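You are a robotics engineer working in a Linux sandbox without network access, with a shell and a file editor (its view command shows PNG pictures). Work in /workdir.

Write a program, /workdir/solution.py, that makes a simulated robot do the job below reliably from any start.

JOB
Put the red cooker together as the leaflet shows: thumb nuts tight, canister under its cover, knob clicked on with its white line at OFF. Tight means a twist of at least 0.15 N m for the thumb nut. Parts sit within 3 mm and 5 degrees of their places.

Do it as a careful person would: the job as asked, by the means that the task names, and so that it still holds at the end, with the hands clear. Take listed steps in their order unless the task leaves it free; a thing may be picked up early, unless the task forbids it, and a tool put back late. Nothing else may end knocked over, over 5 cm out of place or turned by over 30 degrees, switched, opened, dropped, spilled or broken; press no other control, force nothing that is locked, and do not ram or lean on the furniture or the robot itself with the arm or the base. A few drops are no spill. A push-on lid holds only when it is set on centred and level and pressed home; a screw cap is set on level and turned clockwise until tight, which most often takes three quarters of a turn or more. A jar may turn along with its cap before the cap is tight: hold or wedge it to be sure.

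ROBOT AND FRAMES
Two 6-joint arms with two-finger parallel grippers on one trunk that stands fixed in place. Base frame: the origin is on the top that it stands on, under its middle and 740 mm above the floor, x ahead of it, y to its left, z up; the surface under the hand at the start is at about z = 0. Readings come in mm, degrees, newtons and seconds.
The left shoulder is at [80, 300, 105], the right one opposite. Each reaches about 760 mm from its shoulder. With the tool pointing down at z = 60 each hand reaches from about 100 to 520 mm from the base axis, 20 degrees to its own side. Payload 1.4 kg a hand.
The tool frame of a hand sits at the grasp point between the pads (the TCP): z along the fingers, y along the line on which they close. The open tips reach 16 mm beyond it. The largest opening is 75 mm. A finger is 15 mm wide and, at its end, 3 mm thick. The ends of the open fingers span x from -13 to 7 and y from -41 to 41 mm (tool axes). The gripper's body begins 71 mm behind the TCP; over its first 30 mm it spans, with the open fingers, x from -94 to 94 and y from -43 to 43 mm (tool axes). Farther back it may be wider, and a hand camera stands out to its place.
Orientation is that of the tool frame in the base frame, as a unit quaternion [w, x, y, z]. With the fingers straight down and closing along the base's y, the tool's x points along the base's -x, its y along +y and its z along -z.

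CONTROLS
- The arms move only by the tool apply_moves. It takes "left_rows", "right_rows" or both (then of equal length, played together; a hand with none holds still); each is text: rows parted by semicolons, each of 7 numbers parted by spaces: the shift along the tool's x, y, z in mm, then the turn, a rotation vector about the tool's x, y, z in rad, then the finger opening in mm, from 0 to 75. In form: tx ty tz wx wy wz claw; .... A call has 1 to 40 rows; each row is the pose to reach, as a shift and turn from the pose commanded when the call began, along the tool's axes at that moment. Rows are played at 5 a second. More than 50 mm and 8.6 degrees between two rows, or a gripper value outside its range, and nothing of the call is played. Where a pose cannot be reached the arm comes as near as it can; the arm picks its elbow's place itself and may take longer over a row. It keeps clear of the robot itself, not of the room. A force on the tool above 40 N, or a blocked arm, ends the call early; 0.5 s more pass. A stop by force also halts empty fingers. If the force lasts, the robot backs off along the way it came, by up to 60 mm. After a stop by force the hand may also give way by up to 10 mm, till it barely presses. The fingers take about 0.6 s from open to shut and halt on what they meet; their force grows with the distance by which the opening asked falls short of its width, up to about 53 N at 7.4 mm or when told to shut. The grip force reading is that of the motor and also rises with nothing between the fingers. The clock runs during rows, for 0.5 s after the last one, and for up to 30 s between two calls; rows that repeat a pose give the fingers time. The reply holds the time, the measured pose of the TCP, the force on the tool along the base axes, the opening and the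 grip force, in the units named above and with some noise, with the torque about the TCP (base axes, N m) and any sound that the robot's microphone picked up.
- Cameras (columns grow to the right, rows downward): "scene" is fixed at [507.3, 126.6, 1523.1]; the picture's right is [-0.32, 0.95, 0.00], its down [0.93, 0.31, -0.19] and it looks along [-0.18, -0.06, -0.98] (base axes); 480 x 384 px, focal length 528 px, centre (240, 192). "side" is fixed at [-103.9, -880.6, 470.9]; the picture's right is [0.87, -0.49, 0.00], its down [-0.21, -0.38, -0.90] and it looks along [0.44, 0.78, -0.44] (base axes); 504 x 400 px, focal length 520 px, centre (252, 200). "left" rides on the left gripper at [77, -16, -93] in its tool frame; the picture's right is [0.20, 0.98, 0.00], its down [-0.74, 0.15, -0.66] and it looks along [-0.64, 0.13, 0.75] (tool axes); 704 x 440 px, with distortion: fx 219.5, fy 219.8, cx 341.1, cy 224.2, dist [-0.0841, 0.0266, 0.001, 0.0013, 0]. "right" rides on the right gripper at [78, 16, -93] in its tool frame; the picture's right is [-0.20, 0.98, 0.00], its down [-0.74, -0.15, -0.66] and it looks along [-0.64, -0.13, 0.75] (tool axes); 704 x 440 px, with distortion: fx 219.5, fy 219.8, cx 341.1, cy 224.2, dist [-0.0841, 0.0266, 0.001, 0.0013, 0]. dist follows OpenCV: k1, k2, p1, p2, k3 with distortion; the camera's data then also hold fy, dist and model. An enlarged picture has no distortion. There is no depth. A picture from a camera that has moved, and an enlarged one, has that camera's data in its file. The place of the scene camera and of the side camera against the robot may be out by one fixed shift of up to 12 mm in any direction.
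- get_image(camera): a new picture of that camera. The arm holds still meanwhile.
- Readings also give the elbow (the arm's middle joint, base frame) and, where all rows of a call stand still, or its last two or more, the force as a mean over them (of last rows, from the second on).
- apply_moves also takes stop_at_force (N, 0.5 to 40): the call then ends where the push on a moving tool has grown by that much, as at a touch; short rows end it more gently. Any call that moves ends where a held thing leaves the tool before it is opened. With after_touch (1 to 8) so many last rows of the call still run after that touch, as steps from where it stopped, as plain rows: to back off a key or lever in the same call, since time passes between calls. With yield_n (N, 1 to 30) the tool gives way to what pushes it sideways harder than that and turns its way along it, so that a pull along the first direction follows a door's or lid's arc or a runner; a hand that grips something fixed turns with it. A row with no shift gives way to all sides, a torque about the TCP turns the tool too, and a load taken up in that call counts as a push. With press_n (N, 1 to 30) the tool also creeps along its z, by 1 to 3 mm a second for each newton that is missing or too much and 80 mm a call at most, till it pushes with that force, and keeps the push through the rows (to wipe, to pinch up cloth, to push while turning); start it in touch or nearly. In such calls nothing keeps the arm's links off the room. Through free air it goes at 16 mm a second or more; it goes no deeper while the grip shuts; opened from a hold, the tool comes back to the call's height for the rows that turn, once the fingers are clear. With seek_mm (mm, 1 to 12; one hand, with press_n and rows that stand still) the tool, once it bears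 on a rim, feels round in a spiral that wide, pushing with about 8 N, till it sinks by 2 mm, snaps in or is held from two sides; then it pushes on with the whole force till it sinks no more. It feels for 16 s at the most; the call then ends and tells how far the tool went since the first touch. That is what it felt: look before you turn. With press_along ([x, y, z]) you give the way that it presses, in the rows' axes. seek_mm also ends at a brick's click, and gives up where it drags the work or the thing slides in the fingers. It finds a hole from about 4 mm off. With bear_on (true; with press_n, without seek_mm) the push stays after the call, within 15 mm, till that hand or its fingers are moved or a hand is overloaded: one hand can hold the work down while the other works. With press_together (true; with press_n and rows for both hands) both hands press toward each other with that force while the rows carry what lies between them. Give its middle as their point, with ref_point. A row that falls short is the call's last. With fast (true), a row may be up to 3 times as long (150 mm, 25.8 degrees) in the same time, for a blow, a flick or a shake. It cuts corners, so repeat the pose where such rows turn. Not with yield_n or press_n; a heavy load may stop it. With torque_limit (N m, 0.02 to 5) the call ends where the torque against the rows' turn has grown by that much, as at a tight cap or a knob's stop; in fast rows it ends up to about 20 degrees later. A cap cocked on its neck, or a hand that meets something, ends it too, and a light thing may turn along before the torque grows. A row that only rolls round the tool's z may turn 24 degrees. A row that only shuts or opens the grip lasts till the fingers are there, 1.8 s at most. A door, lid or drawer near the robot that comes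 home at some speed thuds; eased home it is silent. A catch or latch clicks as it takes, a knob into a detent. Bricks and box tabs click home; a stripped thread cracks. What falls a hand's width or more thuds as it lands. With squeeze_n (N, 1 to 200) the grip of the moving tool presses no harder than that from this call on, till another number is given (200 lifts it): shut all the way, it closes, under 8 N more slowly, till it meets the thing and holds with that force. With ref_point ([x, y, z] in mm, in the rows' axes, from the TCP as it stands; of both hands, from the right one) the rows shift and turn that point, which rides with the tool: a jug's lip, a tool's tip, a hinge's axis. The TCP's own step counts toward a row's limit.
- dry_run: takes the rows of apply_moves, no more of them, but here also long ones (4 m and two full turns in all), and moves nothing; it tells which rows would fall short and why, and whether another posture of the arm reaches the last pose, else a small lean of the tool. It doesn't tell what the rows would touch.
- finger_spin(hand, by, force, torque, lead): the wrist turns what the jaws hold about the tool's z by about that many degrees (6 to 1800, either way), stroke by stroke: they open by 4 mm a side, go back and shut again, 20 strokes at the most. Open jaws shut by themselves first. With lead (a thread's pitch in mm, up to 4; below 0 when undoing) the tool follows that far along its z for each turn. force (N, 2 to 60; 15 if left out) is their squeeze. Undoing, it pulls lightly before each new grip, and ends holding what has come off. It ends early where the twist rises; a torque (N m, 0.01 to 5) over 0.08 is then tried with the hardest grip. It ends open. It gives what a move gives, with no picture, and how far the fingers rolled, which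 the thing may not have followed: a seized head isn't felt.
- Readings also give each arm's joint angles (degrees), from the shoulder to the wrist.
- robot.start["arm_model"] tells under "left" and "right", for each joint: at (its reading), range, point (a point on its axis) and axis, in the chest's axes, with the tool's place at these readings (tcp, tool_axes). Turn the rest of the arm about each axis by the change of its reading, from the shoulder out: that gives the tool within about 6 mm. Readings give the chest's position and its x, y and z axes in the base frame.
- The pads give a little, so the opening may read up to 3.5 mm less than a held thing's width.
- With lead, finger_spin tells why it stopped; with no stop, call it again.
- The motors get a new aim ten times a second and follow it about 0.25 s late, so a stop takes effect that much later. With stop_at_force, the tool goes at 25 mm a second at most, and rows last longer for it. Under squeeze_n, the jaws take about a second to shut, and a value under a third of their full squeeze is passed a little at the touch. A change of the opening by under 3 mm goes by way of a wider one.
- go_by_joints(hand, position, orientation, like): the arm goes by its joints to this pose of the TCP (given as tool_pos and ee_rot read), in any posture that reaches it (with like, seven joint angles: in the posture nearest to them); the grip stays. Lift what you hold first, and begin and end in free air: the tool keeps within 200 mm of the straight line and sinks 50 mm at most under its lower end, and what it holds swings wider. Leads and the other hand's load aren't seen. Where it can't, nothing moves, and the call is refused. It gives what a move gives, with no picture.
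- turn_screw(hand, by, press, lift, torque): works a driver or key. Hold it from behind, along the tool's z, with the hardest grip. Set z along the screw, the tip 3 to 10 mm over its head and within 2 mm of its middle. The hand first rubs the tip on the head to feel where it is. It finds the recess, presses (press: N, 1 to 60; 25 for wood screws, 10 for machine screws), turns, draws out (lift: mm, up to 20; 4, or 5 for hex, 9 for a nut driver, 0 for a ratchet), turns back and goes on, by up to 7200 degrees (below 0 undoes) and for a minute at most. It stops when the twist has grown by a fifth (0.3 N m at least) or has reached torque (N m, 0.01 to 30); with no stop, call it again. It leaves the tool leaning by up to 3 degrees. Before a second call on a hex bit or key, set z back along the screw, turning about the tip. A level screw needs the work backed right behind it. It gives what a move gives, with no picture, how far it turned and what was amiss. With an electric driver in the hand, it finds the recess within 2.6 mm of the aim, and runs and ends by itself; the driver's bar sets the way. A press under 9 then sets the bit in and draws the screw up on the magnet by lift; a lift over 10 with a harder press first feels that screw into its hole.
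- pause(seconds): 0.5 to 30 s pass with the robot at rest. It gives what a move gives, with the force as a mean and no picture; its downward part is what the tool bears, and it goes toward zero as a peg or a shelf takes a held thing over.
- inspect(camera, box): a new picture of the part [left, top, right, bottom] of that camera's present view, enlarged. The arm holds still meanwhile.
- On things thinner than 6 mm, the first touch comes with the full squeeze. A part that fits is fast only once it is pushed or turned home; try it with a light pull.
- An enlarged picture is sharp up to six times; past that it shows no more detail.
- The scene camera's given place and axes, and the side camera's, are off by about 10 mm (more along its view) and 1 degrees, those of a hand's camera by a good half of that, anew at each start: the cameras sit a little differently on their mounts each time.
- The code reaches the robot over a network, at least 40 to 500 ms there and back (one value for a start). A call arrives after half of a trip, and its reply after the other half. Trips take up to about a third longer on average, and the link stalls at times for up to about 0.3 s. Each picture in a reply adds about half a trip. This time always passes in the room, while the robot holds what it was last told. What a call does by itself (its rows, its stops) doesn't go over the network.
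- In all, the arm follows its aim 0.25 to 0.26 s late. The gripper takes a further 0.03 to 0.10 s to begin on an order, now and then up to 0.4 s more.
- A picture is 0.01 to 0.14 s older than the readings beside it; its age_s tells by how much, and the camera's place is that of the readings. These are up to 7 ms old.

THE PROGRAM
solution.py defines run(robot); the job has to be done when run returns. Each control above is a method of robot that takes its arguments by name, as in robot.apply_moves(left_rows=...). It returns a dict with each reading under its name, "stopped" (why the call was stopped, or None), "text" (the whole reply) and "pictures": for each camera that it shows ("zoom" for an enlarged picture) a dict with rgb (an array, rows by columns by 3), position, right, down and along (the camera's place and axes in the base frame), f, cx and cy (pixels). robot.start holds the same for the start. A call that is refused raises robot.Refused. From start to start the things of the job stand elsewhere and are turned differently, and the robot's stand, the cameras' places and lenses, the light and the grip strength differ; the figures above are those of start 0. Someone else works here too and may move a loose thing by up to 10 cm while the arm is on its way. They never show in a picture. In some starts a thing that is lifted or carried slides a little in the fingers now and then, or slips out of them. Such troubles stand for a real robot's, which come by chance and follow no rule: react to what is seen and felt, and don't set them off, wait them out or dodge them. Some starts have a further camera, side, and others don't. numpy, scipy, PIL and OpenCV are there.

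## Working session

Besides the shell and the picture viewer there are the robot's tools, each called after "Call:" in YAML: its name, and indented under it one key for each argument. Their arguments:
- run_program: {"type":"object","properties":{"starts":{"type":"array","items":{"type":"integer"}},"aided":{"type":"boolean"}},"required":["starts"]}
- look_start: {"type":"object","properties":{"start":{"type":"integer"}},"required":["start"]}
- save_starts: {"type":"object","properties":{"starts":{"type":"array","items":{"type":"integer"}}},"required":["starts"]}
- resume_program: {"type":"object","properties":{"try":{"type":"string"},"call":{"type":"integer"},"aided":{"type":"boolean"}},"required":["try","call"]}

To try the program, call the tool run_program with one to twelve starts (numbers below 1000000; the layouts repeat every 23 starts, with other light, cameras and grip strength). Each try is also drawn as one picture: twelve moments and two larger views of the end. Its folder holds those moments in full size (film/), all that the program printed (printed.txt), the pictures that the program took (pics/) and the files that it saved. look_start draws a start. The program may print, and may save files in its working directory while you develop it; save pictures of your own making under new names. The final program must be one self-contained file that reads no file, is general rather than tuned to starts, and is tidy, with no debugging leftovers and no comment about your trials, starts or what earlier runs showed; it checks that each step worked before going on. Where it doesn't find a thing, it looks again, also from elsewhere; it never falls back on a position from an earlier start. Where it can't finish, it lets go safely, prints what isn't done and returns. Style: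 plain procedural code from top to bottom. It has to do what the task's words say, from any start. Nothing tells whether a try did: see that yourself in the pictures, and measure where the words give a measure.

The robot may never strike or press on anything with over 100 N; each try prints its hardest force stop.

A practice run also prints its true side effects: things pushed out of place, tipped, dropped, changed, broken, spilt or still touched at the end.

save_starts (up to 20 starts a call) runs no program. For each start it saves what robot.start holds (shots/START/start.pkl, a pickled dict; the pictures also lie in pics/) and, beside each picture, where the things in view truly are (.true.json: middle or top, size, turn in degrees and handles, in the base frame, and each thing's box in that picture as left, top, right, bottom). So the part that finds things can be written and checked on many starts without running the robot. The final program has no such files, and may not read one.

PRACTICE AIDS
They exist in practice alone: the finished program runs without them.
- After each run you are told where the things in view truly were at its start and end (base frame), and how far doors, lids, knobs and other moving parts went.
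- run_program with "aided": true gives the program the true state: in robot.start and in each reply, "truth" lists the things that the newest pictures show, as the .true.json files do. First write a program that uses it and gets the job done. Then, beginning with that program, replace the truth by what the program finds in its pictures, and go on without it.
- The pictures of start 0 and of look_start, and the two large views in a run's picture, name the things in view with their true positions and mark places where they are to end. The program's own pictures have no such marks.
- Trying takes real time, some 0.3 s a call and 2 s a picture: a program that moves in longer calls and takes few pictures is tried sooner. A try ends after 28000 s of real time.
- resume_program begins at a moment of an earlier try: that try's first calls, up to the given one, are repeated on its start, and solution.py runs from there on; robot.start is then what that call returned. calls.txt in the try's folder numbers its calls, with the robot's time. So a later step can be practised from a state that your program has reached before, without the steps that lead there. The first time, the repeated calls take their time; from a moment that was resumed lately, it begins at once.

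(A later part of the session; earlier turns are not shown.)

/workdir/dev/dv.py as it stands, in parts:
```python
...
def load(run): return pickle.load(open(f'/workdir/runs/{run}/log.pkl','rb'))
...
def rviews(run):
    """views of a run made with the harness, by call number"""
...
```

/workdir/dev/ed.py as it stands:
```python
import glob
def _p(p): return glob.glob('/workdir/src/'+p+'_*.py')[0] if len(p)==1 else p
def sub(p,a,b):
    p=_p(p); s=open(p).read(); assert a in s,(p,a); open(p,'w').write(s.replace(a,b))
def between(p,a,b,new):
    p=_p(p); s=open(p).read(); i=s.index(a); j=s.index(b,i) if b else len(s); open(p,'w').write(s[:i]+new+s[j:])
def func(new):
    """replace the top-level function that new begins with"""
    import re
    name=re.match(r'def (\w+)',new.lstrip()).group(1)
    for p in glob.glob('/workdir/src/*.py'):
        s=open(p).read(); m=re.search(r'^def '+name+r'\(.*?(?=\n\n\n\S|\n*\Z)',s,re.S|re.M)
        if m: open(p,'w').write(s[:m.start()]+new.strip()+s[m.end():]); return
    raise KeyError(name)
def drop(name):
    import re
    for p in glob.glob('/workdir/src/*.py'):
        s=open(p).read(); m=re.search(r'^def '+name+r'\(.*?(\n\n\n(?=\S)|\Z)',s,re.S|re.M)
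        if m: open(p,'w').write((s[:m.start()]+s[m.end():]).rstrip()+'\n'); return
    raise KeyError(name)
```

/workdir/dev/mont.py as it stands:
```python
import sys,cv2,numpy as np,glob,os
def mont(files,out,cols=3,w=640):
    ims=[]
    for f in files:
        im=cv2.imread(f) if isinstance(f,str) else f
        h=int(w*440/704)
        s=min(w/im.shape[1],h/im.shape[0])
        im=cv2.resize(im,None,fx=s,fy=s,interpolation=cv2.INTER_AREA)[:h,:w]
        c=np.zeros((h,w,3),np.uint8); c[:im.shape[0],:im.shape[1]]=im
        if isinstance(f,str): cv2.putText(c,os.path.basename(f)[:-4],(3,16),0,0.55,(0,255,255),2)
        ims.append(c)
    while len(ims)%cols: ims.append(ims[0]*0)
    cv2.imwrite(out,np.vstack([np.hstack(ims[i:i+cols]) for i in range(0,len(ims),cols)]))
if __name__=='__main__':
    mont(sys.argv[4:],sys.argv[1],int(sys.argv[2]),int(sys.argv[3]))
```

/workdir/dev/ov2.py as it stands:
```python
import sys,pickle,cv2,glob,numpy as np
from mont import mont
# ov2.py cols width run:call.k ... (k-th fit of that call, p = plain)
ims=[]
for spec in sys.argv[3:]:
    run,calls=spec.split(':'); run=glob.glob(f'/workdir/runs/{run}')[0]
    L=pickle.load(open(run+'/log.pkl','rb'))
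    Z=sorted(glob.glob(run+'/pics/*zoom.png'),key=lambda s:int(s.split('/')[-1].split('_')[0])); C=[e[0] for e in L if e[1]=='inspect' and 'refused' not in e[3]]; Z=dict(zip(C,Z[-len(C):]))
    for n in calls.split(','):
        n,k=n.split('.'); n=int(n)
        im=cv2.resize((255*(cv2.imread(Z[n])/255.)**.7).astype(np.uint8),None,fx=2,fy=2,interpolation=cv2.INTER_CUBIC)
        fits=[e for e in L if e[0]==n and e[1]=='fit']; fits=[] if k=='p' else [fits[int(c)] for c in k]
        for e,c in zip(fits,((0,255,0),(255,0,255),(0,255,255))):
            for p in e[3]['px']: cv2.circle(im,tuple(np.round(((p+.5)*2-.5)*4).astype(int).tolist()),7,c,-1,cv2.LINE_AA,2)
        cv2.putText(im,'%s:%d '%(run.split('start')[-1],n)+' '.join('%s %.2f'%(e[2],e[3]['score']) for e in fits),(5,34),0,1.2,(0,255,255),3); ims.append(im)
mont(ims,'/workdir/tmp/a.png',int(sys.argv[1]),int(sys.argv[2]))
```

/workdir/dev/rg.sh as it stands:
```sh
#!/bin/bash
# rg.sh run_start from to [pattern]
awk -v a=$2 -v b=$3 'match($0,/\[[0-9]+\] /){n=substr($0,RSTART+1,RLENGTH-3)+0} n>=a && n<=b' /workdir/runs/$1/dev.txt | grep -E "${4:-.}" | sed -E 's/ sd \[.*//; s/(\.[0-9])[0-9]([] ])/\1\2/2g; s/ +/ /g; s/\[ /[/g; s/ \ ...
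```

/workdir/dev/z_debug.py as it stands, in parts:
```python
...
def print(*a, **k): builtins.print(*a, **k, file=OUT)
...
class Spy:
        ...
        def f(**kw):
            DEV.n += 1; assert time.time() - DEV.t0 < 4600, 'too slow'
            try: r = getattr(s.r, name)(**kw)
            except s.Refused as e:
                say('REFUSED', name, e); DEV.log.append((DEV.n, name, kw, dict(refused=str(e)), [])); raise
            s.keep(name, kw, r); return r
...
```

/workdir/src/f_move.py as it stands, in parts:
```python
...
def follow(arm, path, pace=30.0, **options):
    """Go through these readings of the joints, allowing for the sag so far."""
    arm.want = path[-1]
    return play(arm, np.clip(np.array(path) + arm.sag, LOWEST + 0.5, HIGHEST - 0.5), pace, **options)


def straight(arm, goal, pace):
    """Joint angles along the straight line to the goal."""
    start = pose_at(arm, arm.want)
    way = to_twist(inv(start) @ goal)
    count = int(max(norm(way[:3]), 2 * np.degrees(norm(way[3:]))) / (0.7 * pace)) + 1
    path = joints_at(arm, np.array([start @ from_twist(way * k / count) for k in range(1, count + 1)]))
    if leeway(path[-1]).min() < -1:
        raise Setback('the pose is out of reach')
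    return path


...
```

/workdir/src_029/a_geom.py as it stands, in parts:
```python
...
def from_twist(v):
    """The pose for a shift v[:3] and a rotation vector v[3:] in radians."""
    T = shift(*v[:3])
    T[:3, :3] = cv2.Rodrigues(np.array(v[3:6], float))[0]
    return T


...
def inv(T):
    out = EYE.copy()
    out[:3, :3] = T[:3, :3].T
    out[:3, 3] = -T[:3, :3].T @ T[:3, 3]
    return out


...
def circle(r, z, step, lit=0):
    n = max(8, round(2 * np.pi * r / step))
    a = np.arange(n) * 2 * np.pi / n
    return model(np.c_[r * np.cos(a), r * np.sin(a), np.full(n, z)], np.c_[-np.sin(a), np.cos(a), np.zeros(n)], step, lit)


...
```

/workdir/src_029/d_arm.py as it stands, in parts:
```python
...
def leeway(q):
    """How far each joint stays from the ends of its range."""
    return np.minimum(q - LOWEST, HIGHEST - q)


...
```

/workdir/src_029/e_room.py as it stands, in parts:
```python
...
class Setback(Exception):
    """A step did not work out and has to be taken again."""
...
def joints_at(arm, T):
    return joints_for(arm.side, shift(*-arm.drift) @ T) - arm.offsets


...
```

```bash
cd /workdir/dev; cat > e31.py <<'E'
from ed import *
sub('f',"""    arm.want = path[-1]
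""","""    if leeway(path[-1]).min() < -1:
        raise Setback('the pose is out of reach')
    arm.want = path[-1]
""")
sub('f',"""    path = joints_at(arm, np.array([start @ from_twist(way * k / count) for k in range(1, count + 1)]))
    if leeway(path[-1]).min() < -1:
        raise Setback('the pose is out of reach')
    return path
""","""    return joints_at(arm, np.array([start @ from_twist(way * k / count) for k in range(1, count + 1)]))
""")
E
python3 e31.py; cd ..; W=190 dev/rg.sh 029_start108 40 200 '.' | grep -v "identify\|by_holes" | head -120
```

```text
[60] calibrate 0.64 d [-10.2 -21.4 6.1] a [0.9 -4.2 3.2]
[60] calibrate 0.65 d [0.5 0.0 0.2] a [0.3 0.0 -0.0]
[60] calibrate 0.67 d [-3.4 -9.7 13.7] a [0.9 -2.4 3.1]
[60] calibrate 0.67 d [-0. 0.0 -0.] a [-0. 0. 0.]
[60] calibrate 0.69 d [2.9 -11.0 6.2] a [2.0 -2.2 3.4]
[60] calibrate 0.69 d [0. 0.0 -0.0] a [0.0 0.0 0.]
[60] calibrate 0.70 d [-11.1 -21.0 5.4] a [0.8 -3.2 3.1]
[60] calibrate 0.70 d [0.0 0.0 -0.0] a [0.0 0.0 0.]
[60] calibrate 0.66 d [-3.3 -15.0 10.4] a [0.7 -3.5 3.3]
[60] calibrate 0.66 d [0. 0.0 0.0] a [0. 0.0 -0.]
[60] calibrate 0.69 d [2.2 -8.6 9.9] a [1.5 -2.1 3.5]
[60] calibrate 0.69 d [-0. 0. 0.] a [0. 0. 0.]
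[60] calibrate 0.64 d [-4.8 -13.7 12.4] a [1.0 -3.2 3.2]
[60] calibrate 0.64 d [-0.0 0.0 0.0] a [-0.0 -0. -0.]
[60] adjust [363.45 74.9] -93.7 [0.3 -0.1 -0.4 3.6 0.2 -2.9 14.3 -1.1 -6.5] [0.7 0.2 -0.3 -0.4 3.1 0.2 -3.9 5.3 -2.1] [-4.2 -4.0 -16.2 0.5 -0.7 0.0]
[60] calibrate 0.65 d [2.3 -0.6 1.4] a [0.3 -0.3 -0.0]
[60] calibrate 0.65 d [-0.0 -0. 0.] a [-0. -0. -0.]
[60] calibrate 0.67 d [-0.0 0.0 0.6] a [-0.0 -0.0 0.1]
[60] calibrate 0.67 d [-0. 0. 0.] a [-0. -0. 0.]
[60] calibrate 0.69 d [-0.6 1.4 -1.1] a [-0.2 -0.3 -0.0]
[60] calibrate 0.69 d [0. 0.0 -0.0] a [-0. 0.0 -0.]
[60] calibrate 0.70 d [-0.8 -1.5 1.0] a [-0.0 -0.2 -0.1]
[60] calibrate 0.70 d [-0. -0. 0.] a [-0. -0. 0.]
[60] calibrate 0.66 d [0.5 0.7 -1.7] a [-0.7 -0.2 0.3]
[60] calibrate 0.66 d [-0.0 0.0 0.] a [-0.0 0.0 0.]
[60] calibrate 0.69 d [-1.4 -0.0 -1.8] a [-0.3 -0.2 0.0]
[60] calibrate 0.69 d [0. 0.0 0.0] a [0.0 0.0 0.]
[60] calibrate 0.64 d [0.1 -0.1 1.2] a [-0.2 -0.1 -0.2]
[60] calibrate 0.64 d [0.0 -0.0 -0.0] a [0.0 -0. 0.]
[60] adjust [363.44 74.9] -93.7 [0.3 -0.1 -0.4 3.6 0.2 -2.9 14.2 -1.1 -6.5] [0.7 0.2 -0.3 -0.4 3.1 0.2 -3.9 5.3 -2.1] [-4.2 -4.0 -16.2 0.5 -0.7 0.0]
[60] calibrate 0.65 d [2.3 -0.6 1.4] a [0.3 -0.3 -0.0]
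[60] calibrate 0.65 d [0.0 0. -0.] a [0. 0. 0.]
[60] calibrate 0.67 d [-0.0 0.0 0.6] a [-0.0 -0.0 0.1]
[60] calibrate 0.67 d [-0. -0. 0.] a [0. -0. 0.]
[60] calibrate 0.69 d [-0.6 1.4 -1.1] a [-0.2 -0.3 -0.0]
[60] calibrate 0.69 d [0. 0.0 -0.0] a [-0. 0.0 -0.]
[60] calibrate 0.70 d [-0.8 -1.5 1.0] a [-0.0 -0.2 -0.1]
[60] calibrate 0.70 d [0.0 0. -0.0] a [0.0 0. 0.]
[60] calibrate 0.66 d [0.4 0.7 -1.7] a [-0.7 -0.2 0.3]
[60] calibrate 0.66 d [0. 0. 0.0] a [0. 0.0 -0.]
[60] calibrate 0.69 d [-1.4 -0.0 -1.8] a [-0.3 -0.2 0.0]
[60] calibrate 0.69 d [-0. -0. -0.] a [-0. -0. -0.]
[60] calibrate 0.64 d [0.1 -0.1 1.2] a [-0.2 -0.1 -0.2]
[60] calibrate 0.64 d [-0. 0. 0.] a [-0. 0. 0.]
[60] adjust [363.44 74.9] -93.7 [0.3 -0.1 -0.4 3.6 0.2 -2.9 14.2 -1.1 -6.5] [0.7 0.2 -0.3 -0.4 3.1 0.2 -3.9 5.3 -2.1] [-4.2 -4.0 -16.2 0.5 -0.7 0.0]
[62] find_leaflet 0.57 d [27.7 -21.4 0.0] a [-0.0 0. -0.0]
[63] follow_cooker 0.61 d [-1.2 1.8 0.8] a [-0.3 -1.0 0.1]
[63] follow_cooker 0.60 d [-1. 2.1 0.7] a [-0.0 -0.9 20.0]
[85] SEARCH None pan 10/y-1 cover 9/y-1 canister 2/y-1 ring 6 nut 7 nut 6 cap 9 prong 6/y-1 prong 5/y-1 prong 5/y-1 prong 4/y-1 knob 5/y-3 | missing ['burner base']
[89] SEARCH None base 10 | missing []
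[89] PLAN drip pan left cost 1.3 from [511.66 416.0 4.0] tilt 0 to [362.2 76.8 60.] seated True lean 15 w 2 t=587 cpu=93
[92] look_at 0.74 d [-5.2 -6.2 0.2] a [1.1 -0.5 0.0]
[92] look_at 0.74 d [-0.0 0.2 -0.0] a [1.0 -0.5 -0.0]
[94] look_at 0.78 d [0.9 -1.0 -0.3] a [0.0 0.0 -0.1]
[94] look_at 0.78 d [-0.1 0.1 -0.0] a [1.1 -0.4 -0.]
[98] sink left -0.4 [-0.5, -0.1, 2.1] [0.53 -0.2]
[99] gap 0 -> 2.8 53.1
[101] look_in_hand 0.39 d [-0.1 -0.3 -1.3] a [0.7 1.1 0.3]
[101] look_in_hand 0.79 d [-0.1 0.7 -2.9] a [1.4 0.0 0.2]
[101] look_in_hand 0.69 d [-2.9 -0.0 -1.5] a [1.5 0.2 0.4]
[103] look_at_cooker 0.58 d [-0.2 0.0 1.3] a [-0.2 -0.0 0.1]
[104] look_in_hand 0.70 d [0.4 -1.0 -0.5] a [0.0 -0.0 -0.1]
[104] look_in_hand 0.74 d [0.2 -1.2 -0.7] a [0.0 0.0 -0.1]
[104] look_in_hand 0.72 d [0.3 -1.2 -0.6] a [0.1 -0.0 -0.0]
[108] look_at_cooker 0.68 d [1.2 0.5 0.0] a [-0.4 -0.1 0.1]
[109] look_in_hand 0.75 d [0.1 0. -0.0] a [0.1 0.0 0.0]
[109] look_in_hand 0.75 d [0.0 0. -0.0] a [0.1 0.0 0.0]
[109] look_in_hand 0.75 d [0.1 0. -0.0] a [0.1 0.0 0.0]
[114] swoop [-0.26 0.4 -0.1 0.0 -0.1 -0.3]
[117] sink left 11.3 [7.7, -2.9, 5.3] [-0.02 -0.8]
[118] look_at_cooker 0.61 d [-0.5 -0.4 -0.5] a [-0.4 0.3 0.0]
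[119] look_in_hand 0.76 d [-0.1 -0.0 1.4] a [-0.6 -0.7 -0.0]
[119] look_in_hand 0.76 d [-0.1 -0.0 1.4] a [-0.6 -0.7 -0.0]
[119] look_in_hand 0.76 d [-0.1 -0.0 1.4] a [-0.6 -0.7 -0.0]
[119] off_seat [0.24 13.7 1.5] [0.5 0.0 10.3 0.2 -1.5 -0.] [([363.0, 77.0, 82.0], -93.0, 1)]
[119] off_seat [0.24 13.7 1.5] [0.5 0.0 10.3 0.2 -1.5 -0.] [([363.0, 77.0, 82.0], -93.0, 1)]
[123] look_at_cooker 0.69 d [0.1 -0.3 -1.3] a [-0.1 0.2 -0.0]
[124] look_in_hand 0.77 d [-0.1 -0.0 0.9] a [-0.3 -0.7 -0.0]
[124] look_in_hand 0.77 d [-0.1 -0.0 1.0] a [-0.3 -0.7 -0.0]
[124] look_in_hand 0.77 d [-0.1 -0.0 1.0] a [-0.3 -0.7 -0.0]
[129] swoop [0.41 0.0 -3.4 0. 0.0 0.1]
[132] sink left 11.6 [5.2, -2.4, 10.1] [0.03 -0.8]
[133] look_at_cooker 0.62 d [-0.3 0.0 0.2] a [-0.5 0.2 0.1]
[134] look_in_hand 0.62 d [-0.1 -0.4 2.1] a [-0.4 -1.6 0.0]
[134] look_in_hand 0.76 d [-0.3 -0.4 2.7] a [-1.0 -1.9 -0.0]
[134] look_in_hand 0.76 d [-0.2 -0.5 2.6] a [-0.9 -1.9 -0.0]
[134] off_seat [0.31 14.1 1.7] [0.6 0.0 10.2 0.4 -1.6 -0.1] [([363.0, 77.0, 82.0], -93.0, 1)]
[134] off_seat [0.31 14.1 1.7] [0.6 0.0 10.2 0.4 -1.6 -0.1] [([363.0, 77.0, 82.0], -93.0, 1)]
[138] look_at_cooker 0.68 d [-0.1 0.4 0.7] a [-0.2 0.0 0.0]
[139] look_in_hand 0.76 d [0.1 0.1 -1.2] a [0.7 -0.0 -0.0]
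[139] look_in_hand 0.76 d [0.1 0.1 -1.3] a [0.7 -0.0 -0.0]
[139] look_in_hand 0.76 d [0.1 0.1 -1.2] a [0.7 -0.0 -0.0]
[144] swoop [0.06 -0.4 3.0 0.4 -0.1 -0.1]
[146] sink left 11.9 [6.6, -3.5, 9.9] [-0.5 -0.52]
[147] look_at_cooker 0.56 d [-0.2 0.3 -0.4] a [-0.1 0.2 0.0]
[148] look_in_hand 0.76 d [0.0 -0.3 0.0] a [0.1 -0.9 0.0]
[148] look_in_hand 0.76 d [0.1 -0.3 0.1] a [0.1 -0.9 0.0]
[148] look_in_hand 0.76 d [0.1 -0.3 0.1] a [0.1 -0.9 0.0]
[148] off_seat [3.06 13.8 1.5] [0.6 -3.0 10.8 -0.1 -1.5 0.0] [([360.0, 77.0, 83.0], -93.0, 2)]
[148] off_seat [3.06 13.8 1.5] [0.6 -3.0 10.8 -0.1 -1.5 0.0] [([360.0, 77.0, 83.0], -93.0, 2)]
[152] look_at_cooker 0.66 d [-0.8 0.3 0.3] a [-0.1 0.1 -0.0]
[153] look_in_hand 0.76 d [0.0 0.0 -1.0] a [0.5 -0.0 -0.0]
[153] look_in_hand 0.76 d [0.0 0.0 -1.0] a [0.5 -0.0 -0.0]
[153] look_in_hand 0.76 d [0.0 0.0 -1.0] a [0.5 -0.0 -0.0]
[158] swoop [-0.17 -0.1 3.0 -0.0 -0.1 -0.1]
[161] sink left 11.3 [5.9, -2.4, 10.1] [-0.38 -0.8]
[162] look_at_cooker 0.62 d [1.5 0.2 -0.9] a [-0.3 0.1 0.1]
[163] look_in_hand 0.77 d [-0.0 -0.1 0.1] a [0.1 -1.0 -0.0]
[163] look_in_hand 0.76 d [-0.0 -0.2 0.1] a [0.1 -1.0 -0.0]
[163] look_in_hand 0.76 d [-0.0 -0.2 0.1] a [0.1 -1.1 -0.0]
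[163] off_seat [0.78 14.3 1.7] [0.3 0.8 10.4 0.4 -1.6 -0.1] [([364.0, 77.0, 83.0], -93.0, 1)]
[163] off_seat [0.78 14.3 1.7] [0.3 0.8 10.4 0.4 -1.6 -0.1] [([364.0, 77.0, 83.0], -93.0, 1)]
[166] look_at_cooker 0.69 d [0.9 0.2 0.4] a [-0.1 0.1 0.1]
[167] look_in_hand 0.77 d [0.2 0.0 -0.7] a [0.4 -0.0 0.0]
[167] look_in_hand 0.77 d [0.2 0.0 -0.7] a [0.4 -0.0 0.0]
[167] look_in_hand 0.77 d [0.2 0.0 -0.7] a [0.4 -0.0 0.0]
[169] swoop [-0.53 0.4 -0.9 -0.0 -0.3 0.2]
[172] sink left 10.7 [5.6, -2.6, 12.0] [0.07 -1.4]
[173] look_at_cooker 0.61 d [0.2 -0.1 -1.5] a [-0.2 0.1 -0.0]
[174] look_in_hand 0.78 d [-0.1 -0.3 1.3] a [-0.5 -0.7 0.0]
```

```bash
cd /workdir; W=250 dev/rg.sh 029_start108 174 240 'swoop|sink|off_seat|TRUE|sits|look_at_cooker' | uniq; python3 - <<'E'
import pickle
L=pickle.load(open('/workdir/runs/029_start108/log.pkl','rb')) if 0 else None
import glob
r=glob.glob('/workdir/runs/029_start108*')[0]
L=pickle.load(open(r+'/log.pkl','rb'))
last=None
for e in L:
    if e[0]<240 and isinstance(e[3],dict) and e[3].get('truth'):
        c=[(t['centre'],t['yaw']) for t in e[3]['truth'] if t['name']=='red cooker']
        if c and c!=last: print(e[0],c); last=c
E
cd dev; python3 ov2.py 2 900 '029_start108*:108.0,109.0,118.0,119.0'
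```

```text
[174] off_seat [0.55 14.1 1.6] [0.3 0.5 10.9 0.1 -1.6 0.1] [([364.0, 77.0, 83.0], -93.0, 2)]
[178] look_at_cooker 0.66 d [-0.6 -0.7 0.1] a [0.0 -0.0 -0.2]
[181] swoop [-0.23 0.5 -1.0 -0.2 0.0 0.1]
[184] sink left 11.1 [7.4, -2.7, 13.4] [0.9 -0.31]
[185] look_at_cooker 0.46 d [0.4 0.4 -1.5] a [-0.6 -0.4 0.1]
[186] off_seat [2.75 27.6 4.3] [-1.9 -2.3 17.7 -3.8 -1.5 -1.0] [([364.0, 82.0, 92.0], -93.0, 6)]
[191] look_at_cooker 0.57 d [0.9 0.5 -1.5] a [0.5 0.1 -0.1]
[197] swoop [-0.48 1.0 -0.9 -0.2 0.0 -0.0]
[201] sink left 10.2 [4.2, -3.5, 12.9] [1.71 -1.1]
[202] look_at_cooker 0.59 d [3.6 -0.5 -1.2] a [-0.0 -0.2 -0.2]
[203] off_seat [1.45 15.1 3.2] [1.8 0.7 6.8 2.1 -2.3 0.5] [([366.0, 74.0, 79.0], -93.0, 3)]
[208] look_at_cooker 0.68 d [2.2 -1.8 -0.2] a [0.2 -0.3 -0.6]
[214] swoop [-6.37 14.7 2.8 -3.4 -1.4 0.6]
[217] sink left 5.3 [12.5, -5.1, 8.1] [7.82 -2.9]
[218] look_at_cooker 0.52 d [3.9 -0.9 2.1] a [-0.3 -0.1 0.5]
[219] off_seat [3.9 -0.37 0.3] [3.7 -1.2 -0.8 0.1 -0.1 -0.3] [([371.0, 71.0, 71.0], -93.0, 0)]
[223] look_at_cooker 0.43 d [1.2 0.5 -0.1] a [-0.0 0.3 0.2]
[224] sits 0.60 d [-0.4 -2.2 -1.7] a [-0.0 -0.0 0.0]
[224] sits 0.73 d [-1.2 -3.8 -1.5] a [0.5 -0.4 -0.4]
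[224] off_seat [3.92 0.2 0.8] [3.8 -0.9 -1.5 0.5 -0.4 -0.4] [([371.0, 71.0, 71.0], -93.0, 0)]
[224] TRUE [([369.0, 25.0, 42.0], -93.0, 0, {}), ([371.0, 71.0, 71.0], -93.0, 0, {})]
[233] sink left -0.4 [-0.5, -1.1, 2.0] [0.17 0.2]
[239] look_at_cooker 0.74 d [2.6 -3.6 -1.1] a [0.1 -0.1 -0.1]
0 [([358.0, 27.0, 42.0], -93.0)]
126 [([359.0, 27.0, 42.0], -93.0)]
194 [([360.0, 27.0, 42.0], -94.0)]
196 [([361.0, 27.0, 42.0], -94.0)]
210 [([373.0, 23.0, 42.0], -95.0)]
211 [([376.0, 21.0, 42.0], -96.0)]
212 [([375.0, 22.0, 42.0], -96.0)]
213 [([375.0, 22.0, 42.0], -95.0)]
214 [([374.0, 23.0, 42.0], -95.0)]
215 [([371.0, 24.0, 42.0], -94.0)]
216 [([370.0, 25.0, 42.0], -93.0)]
217 [([369.0, 25.0, 42.0], -93.0)]
```

View /workdir/tmp/a.png

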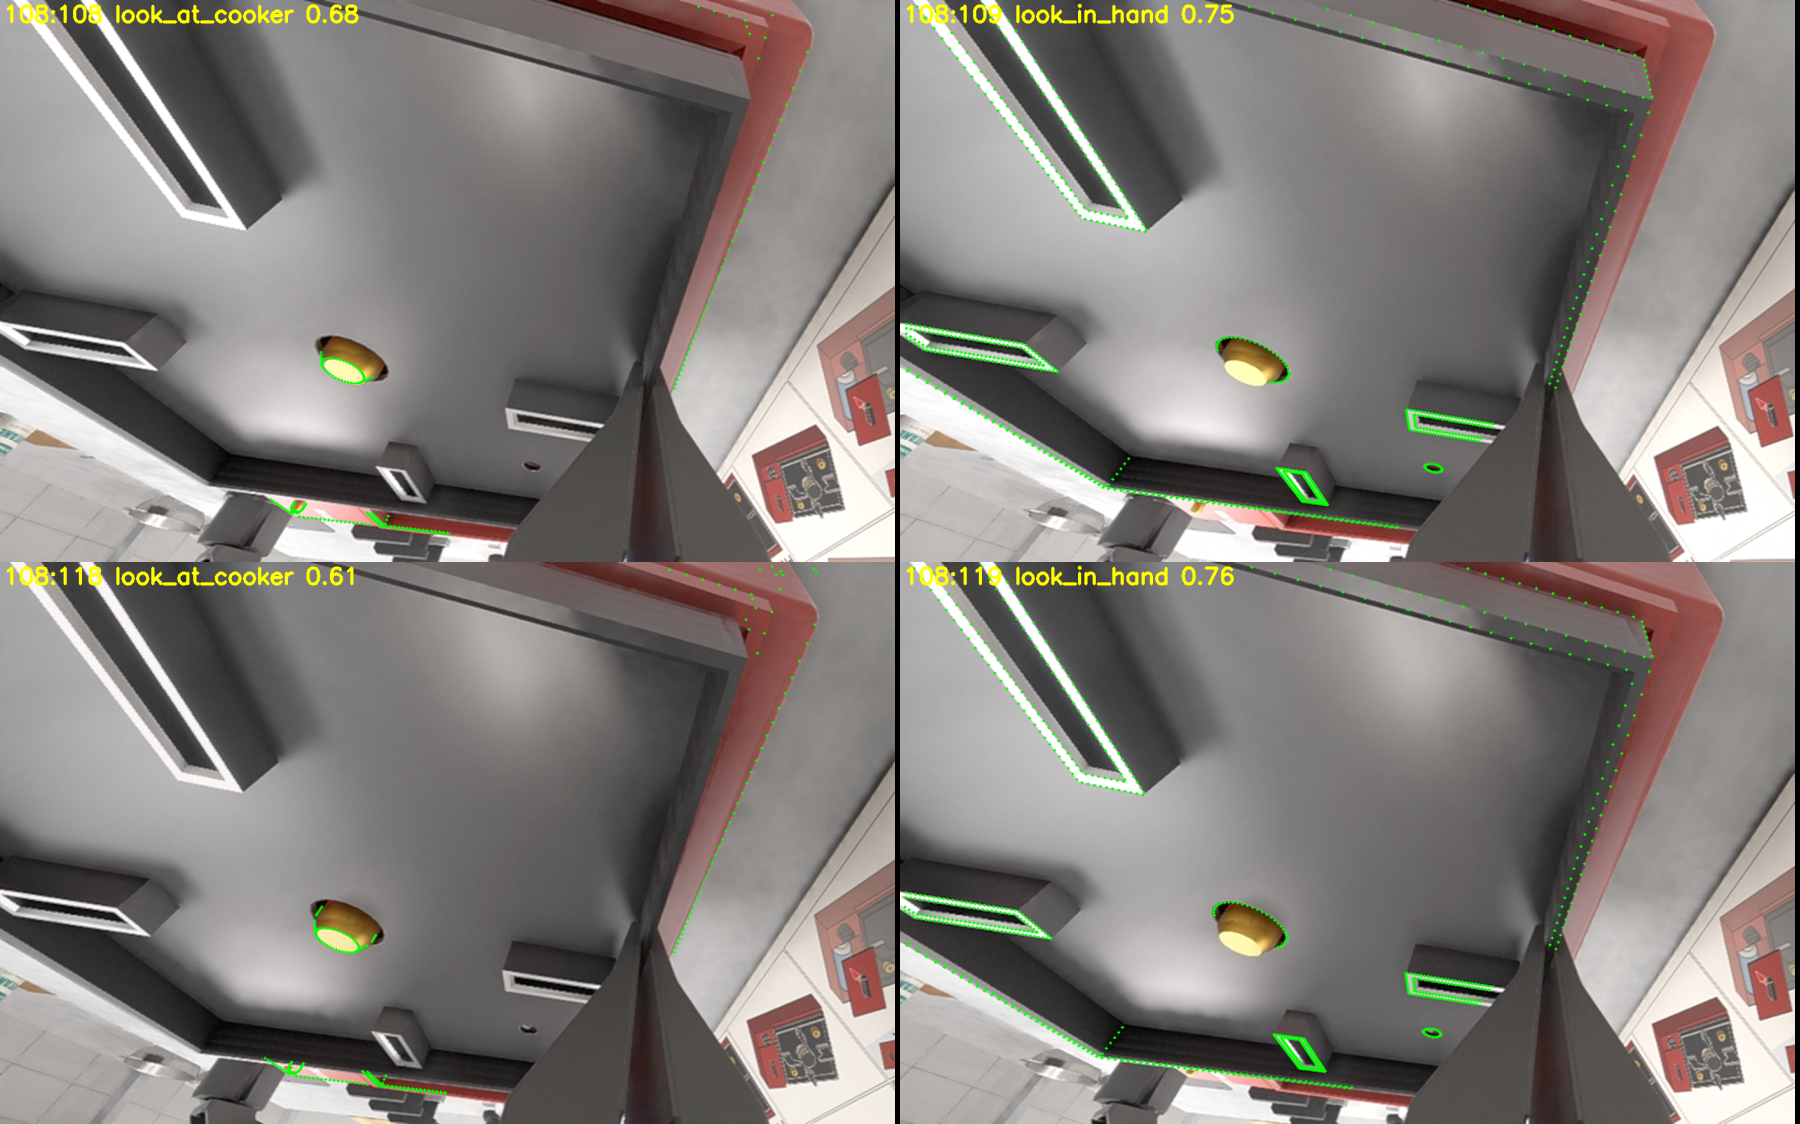

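```bash
cd /workdir/dev; cat > p41.py <<'E'
from dv import *
L,V=rviews('029_start108*')
print([t for t in L[0][3]['truth'] if t['name'] in('red cooker','drip pan')])
ims=[]
for n in (103,108,118,218):
    v=V[n]; f=[e for e in L if e[0]==n and e[1]=='fit'][0][3]
    s=2; im=cv2.resize((255*(v.rgb[...,::-1]/255.)**0.7).astype(np.uint8),None,fx=s,fy=s,interpolation=cv2.INTER_CUBIC)
    for p in f['px']: cv2.circle(im,tuple(np.round(((p+.5)*s-.5)*4).astype(int).tolist()),6,(0,255,0),-1,cv2.LINE_AA,2)
    print(im.shape)
    ims.append(cv2.resize(im,(900,562)) if n==103 else im[:562,-900:])
cv2.imwrite('../tmp/a.png',np.vstack([np.hstack(ims[:2]),np.hstack(ims[2:])]))
E
python3 p41.py
```

```text
[{'name': 'red cooker', 'centre': [358.0, 27.0, 42.0], 'size': [318.0, 246.0, 83.0], 'yaw': -93.0, 'tilt': 0, 'foot_top_z': [0.0, 83.0]}, {'name': 'drip pan', 'centre': [505.0, 410.0, 19.0], 'size': [210.0, 210.0, 22.0], 'yaw': 58.0, 'tilt': 0, 'foot_top_z': [8.0, 30.0]}]
(884, 1408, 3)
(884, 1408, 3)
(884, 1408, 3)
(884, 1408, 3)
```

View /workdir/tmp/a.png

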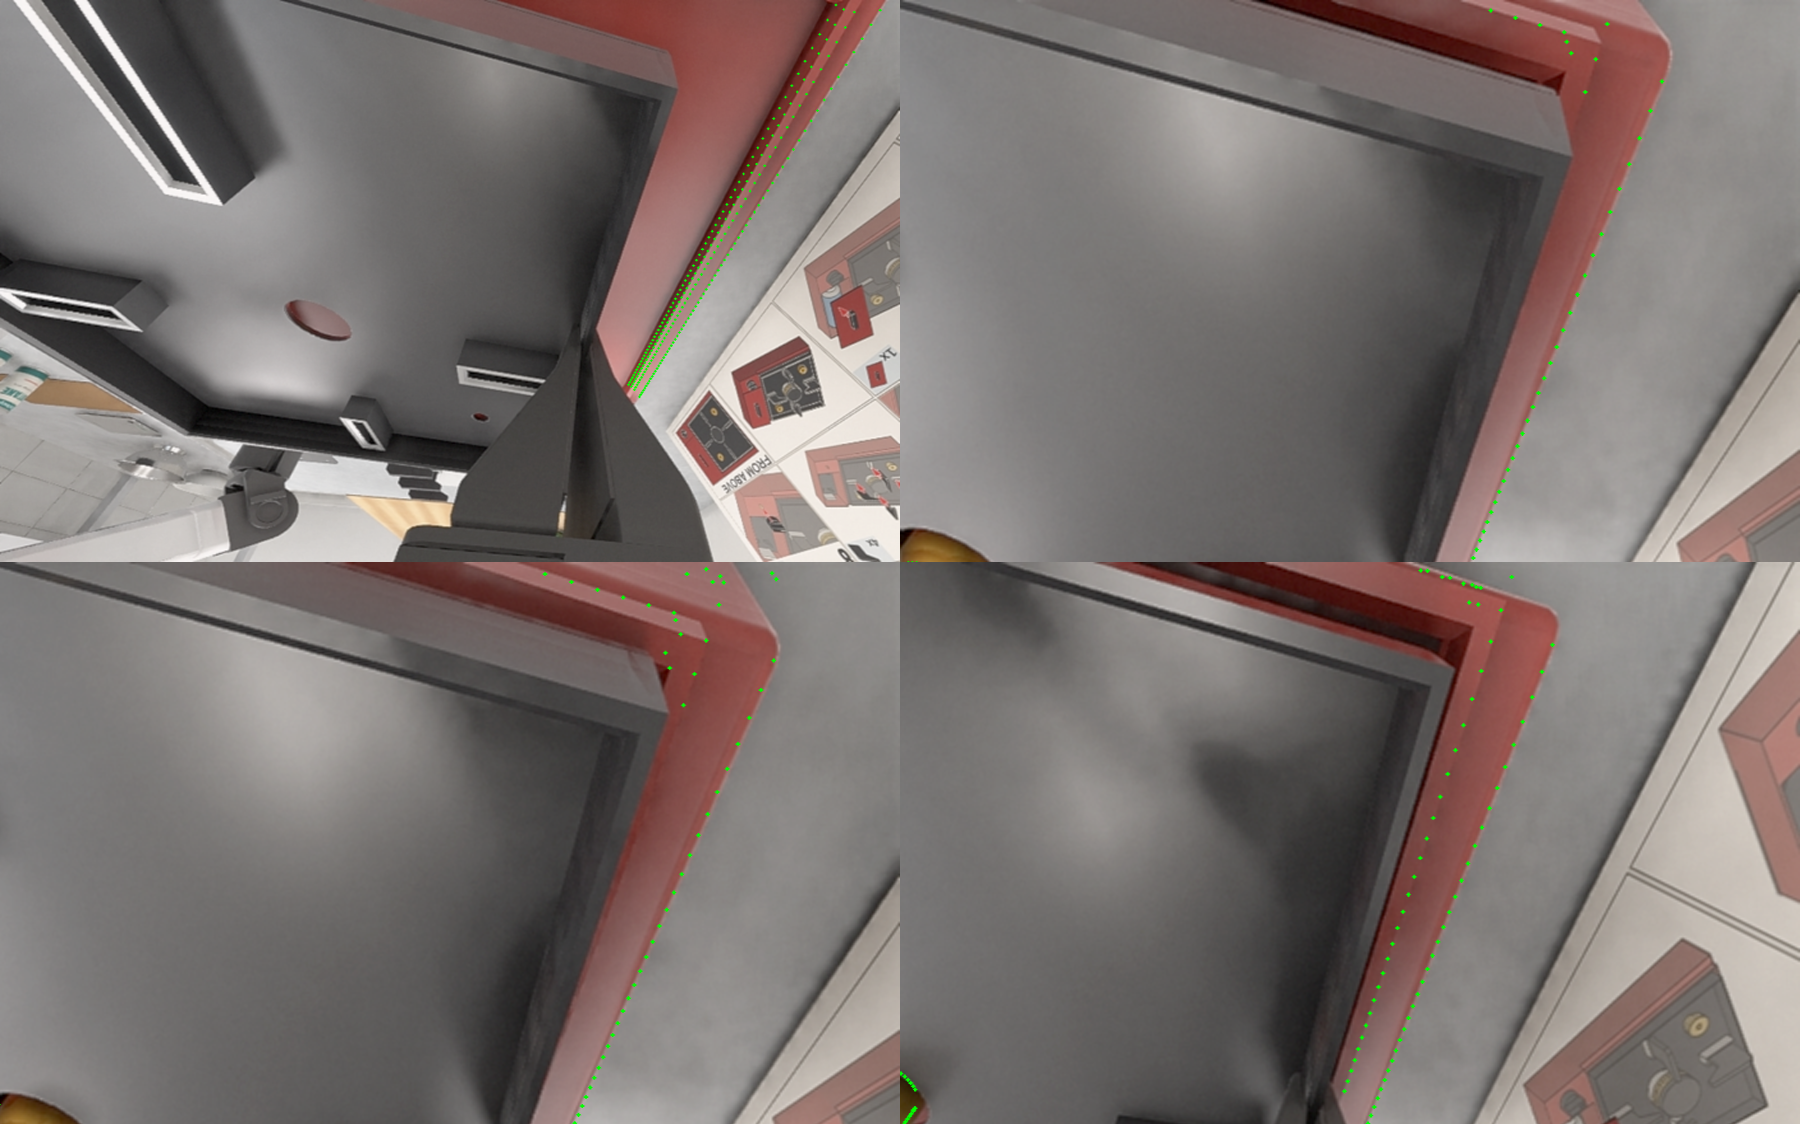

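```bash
cd /workdir/dev; cat > p41.py <<'E'
from dv import *
L,V=rviews('029_start108*')
ims=[]
for n in (101,103,104,108,109,118,119,218,219,223,224):
    for e in L:
        if e[0]==n and e[1]=='fit':
            f=e[3]; C=inv(f['seen']); print(n,e[2],'%.2f'%f['score'],C[:3,3],C[:3,2],V[n].f,V[n].size)
for n in (119,):
    v=V[n]; f=[e for e in L if e[0]==n and e[1]=='fit'][0][3]
    s=2.5; im=cv2.resize((255*(v.rgb[...,::-1]/255.)**0.7).astype(np.uint8),None,fx=s,fy=s,interpolation=cv2.INTER_CUBIC)
    for p in f['px']: cv2.circle(im,tuple(np.round(((p+.5)*s-.5)*4).astype(int).tolist()),6,(0,255,0),-1,cv2.LINE_AA,2)
cv2.imwrite('../tmp/a.png',im)
E
python3 p41.py
```

```text
101 look_in_hand 0.39 [-124.05   89.81   94.62] [ 0.83  0.12 -0.54] 310.9 [704 442]
101 look_in_hand 0.79 [-123.44   90.23   97.43] [ 0.82  0.12 -0.56] 310.9 [704 442]
101 look_in_hand 0.69 [-121.22   88.89   95.47] [ 0.82  0.11 -0.56] 310.9 [704 442]
103 look_at_cooker 0.58 [-110.81   40.49  147.58] [ 0.81  0.14 -0.57] 277.8 [704 442]
104 look_in_hand 0.70 [-123.01   90.29   97.39] [ 0.82  0.12 -0.56] 277.0 [704 442]
104 look_in_hand 0.74 [-123.49   90.18   97.4 ] [ 0.82  0.12 -0.56] 277.0 [704 442]
104 look_in_hand 0.72 [-123.16   90.35   97.42] [ 0.82  0.12 -0.56] 277.0 [704 442]
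108 look_at_cooker 0.68 [-122.23   90.13  112.81] [ 0.82  0.12 -0.56] 309.8 [704 442]
109 look_in_hand 0.75 [-123.45   90.44   97.29] [ 0.82  0.12 -0.56] 310.9 [704 442]
109 look_in_hand 0.75 [-123.46   90.44   97.3 ] [ 0.82  0.12 -0.56] 310.9 [704 442]
109 look_in_hand 0.75 [-123.45   90.45   97.29] [ 0.82  0.12 -0.56] 310.9 [704 442]
118 look_at_cooker 0.61 [-124.46   88.81  105.96] [ 0.83  0.13 -0.55] 308.7 [704 442]
119 look_in_hand 0.76 [-122.38   89.25   98.48] [ 0.81  0.13 -0.57] 310.9 [704 442]
119 look_in_hand 0.76 [-122.35   89.23   98.5 ] [ 0.81  0.13 -0.57] 310.9 [704 442]
119 look_in_hand 0.76 [-122.34   89.24   98.5 ] [ 0.81  0.13 -0.57] 310.9 [704 442]
218 look_at_cooker 0.52 [-105.39   84.82  110.55] [ 0.72  0.15 -0.67] 279.6 [704 442]
219 look_in_hand 0.47 [-105.37   88.45  111.64] [ 0.71  0.13 -0.7 ] 288.7 [704 442]
219 look_in_hand 0.77 [-109.4    85.75  111.37] [ 0.72  0.15 -0.68] 288.7 [704 442]
219 look_in_hand 0.77 [-109.42   85.71  111.39] [ 0.72  0.15 -0.68] 288.7 [704 442]
223 look_at_cooker 0.43 [-105.86   69.34  137.01] [ 0.73  0.17 -0.66] 298.5 [704 442]
224 sits 0.60 [-107.85   69.58  138.9 ] [ 0.73  0.18 -0.66] 319.4 [704 442]
224 sits 0.73 [-109.17   70.83  138.63] [ 0.73  0.17 -0.67] 319.4 [704 442]
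```

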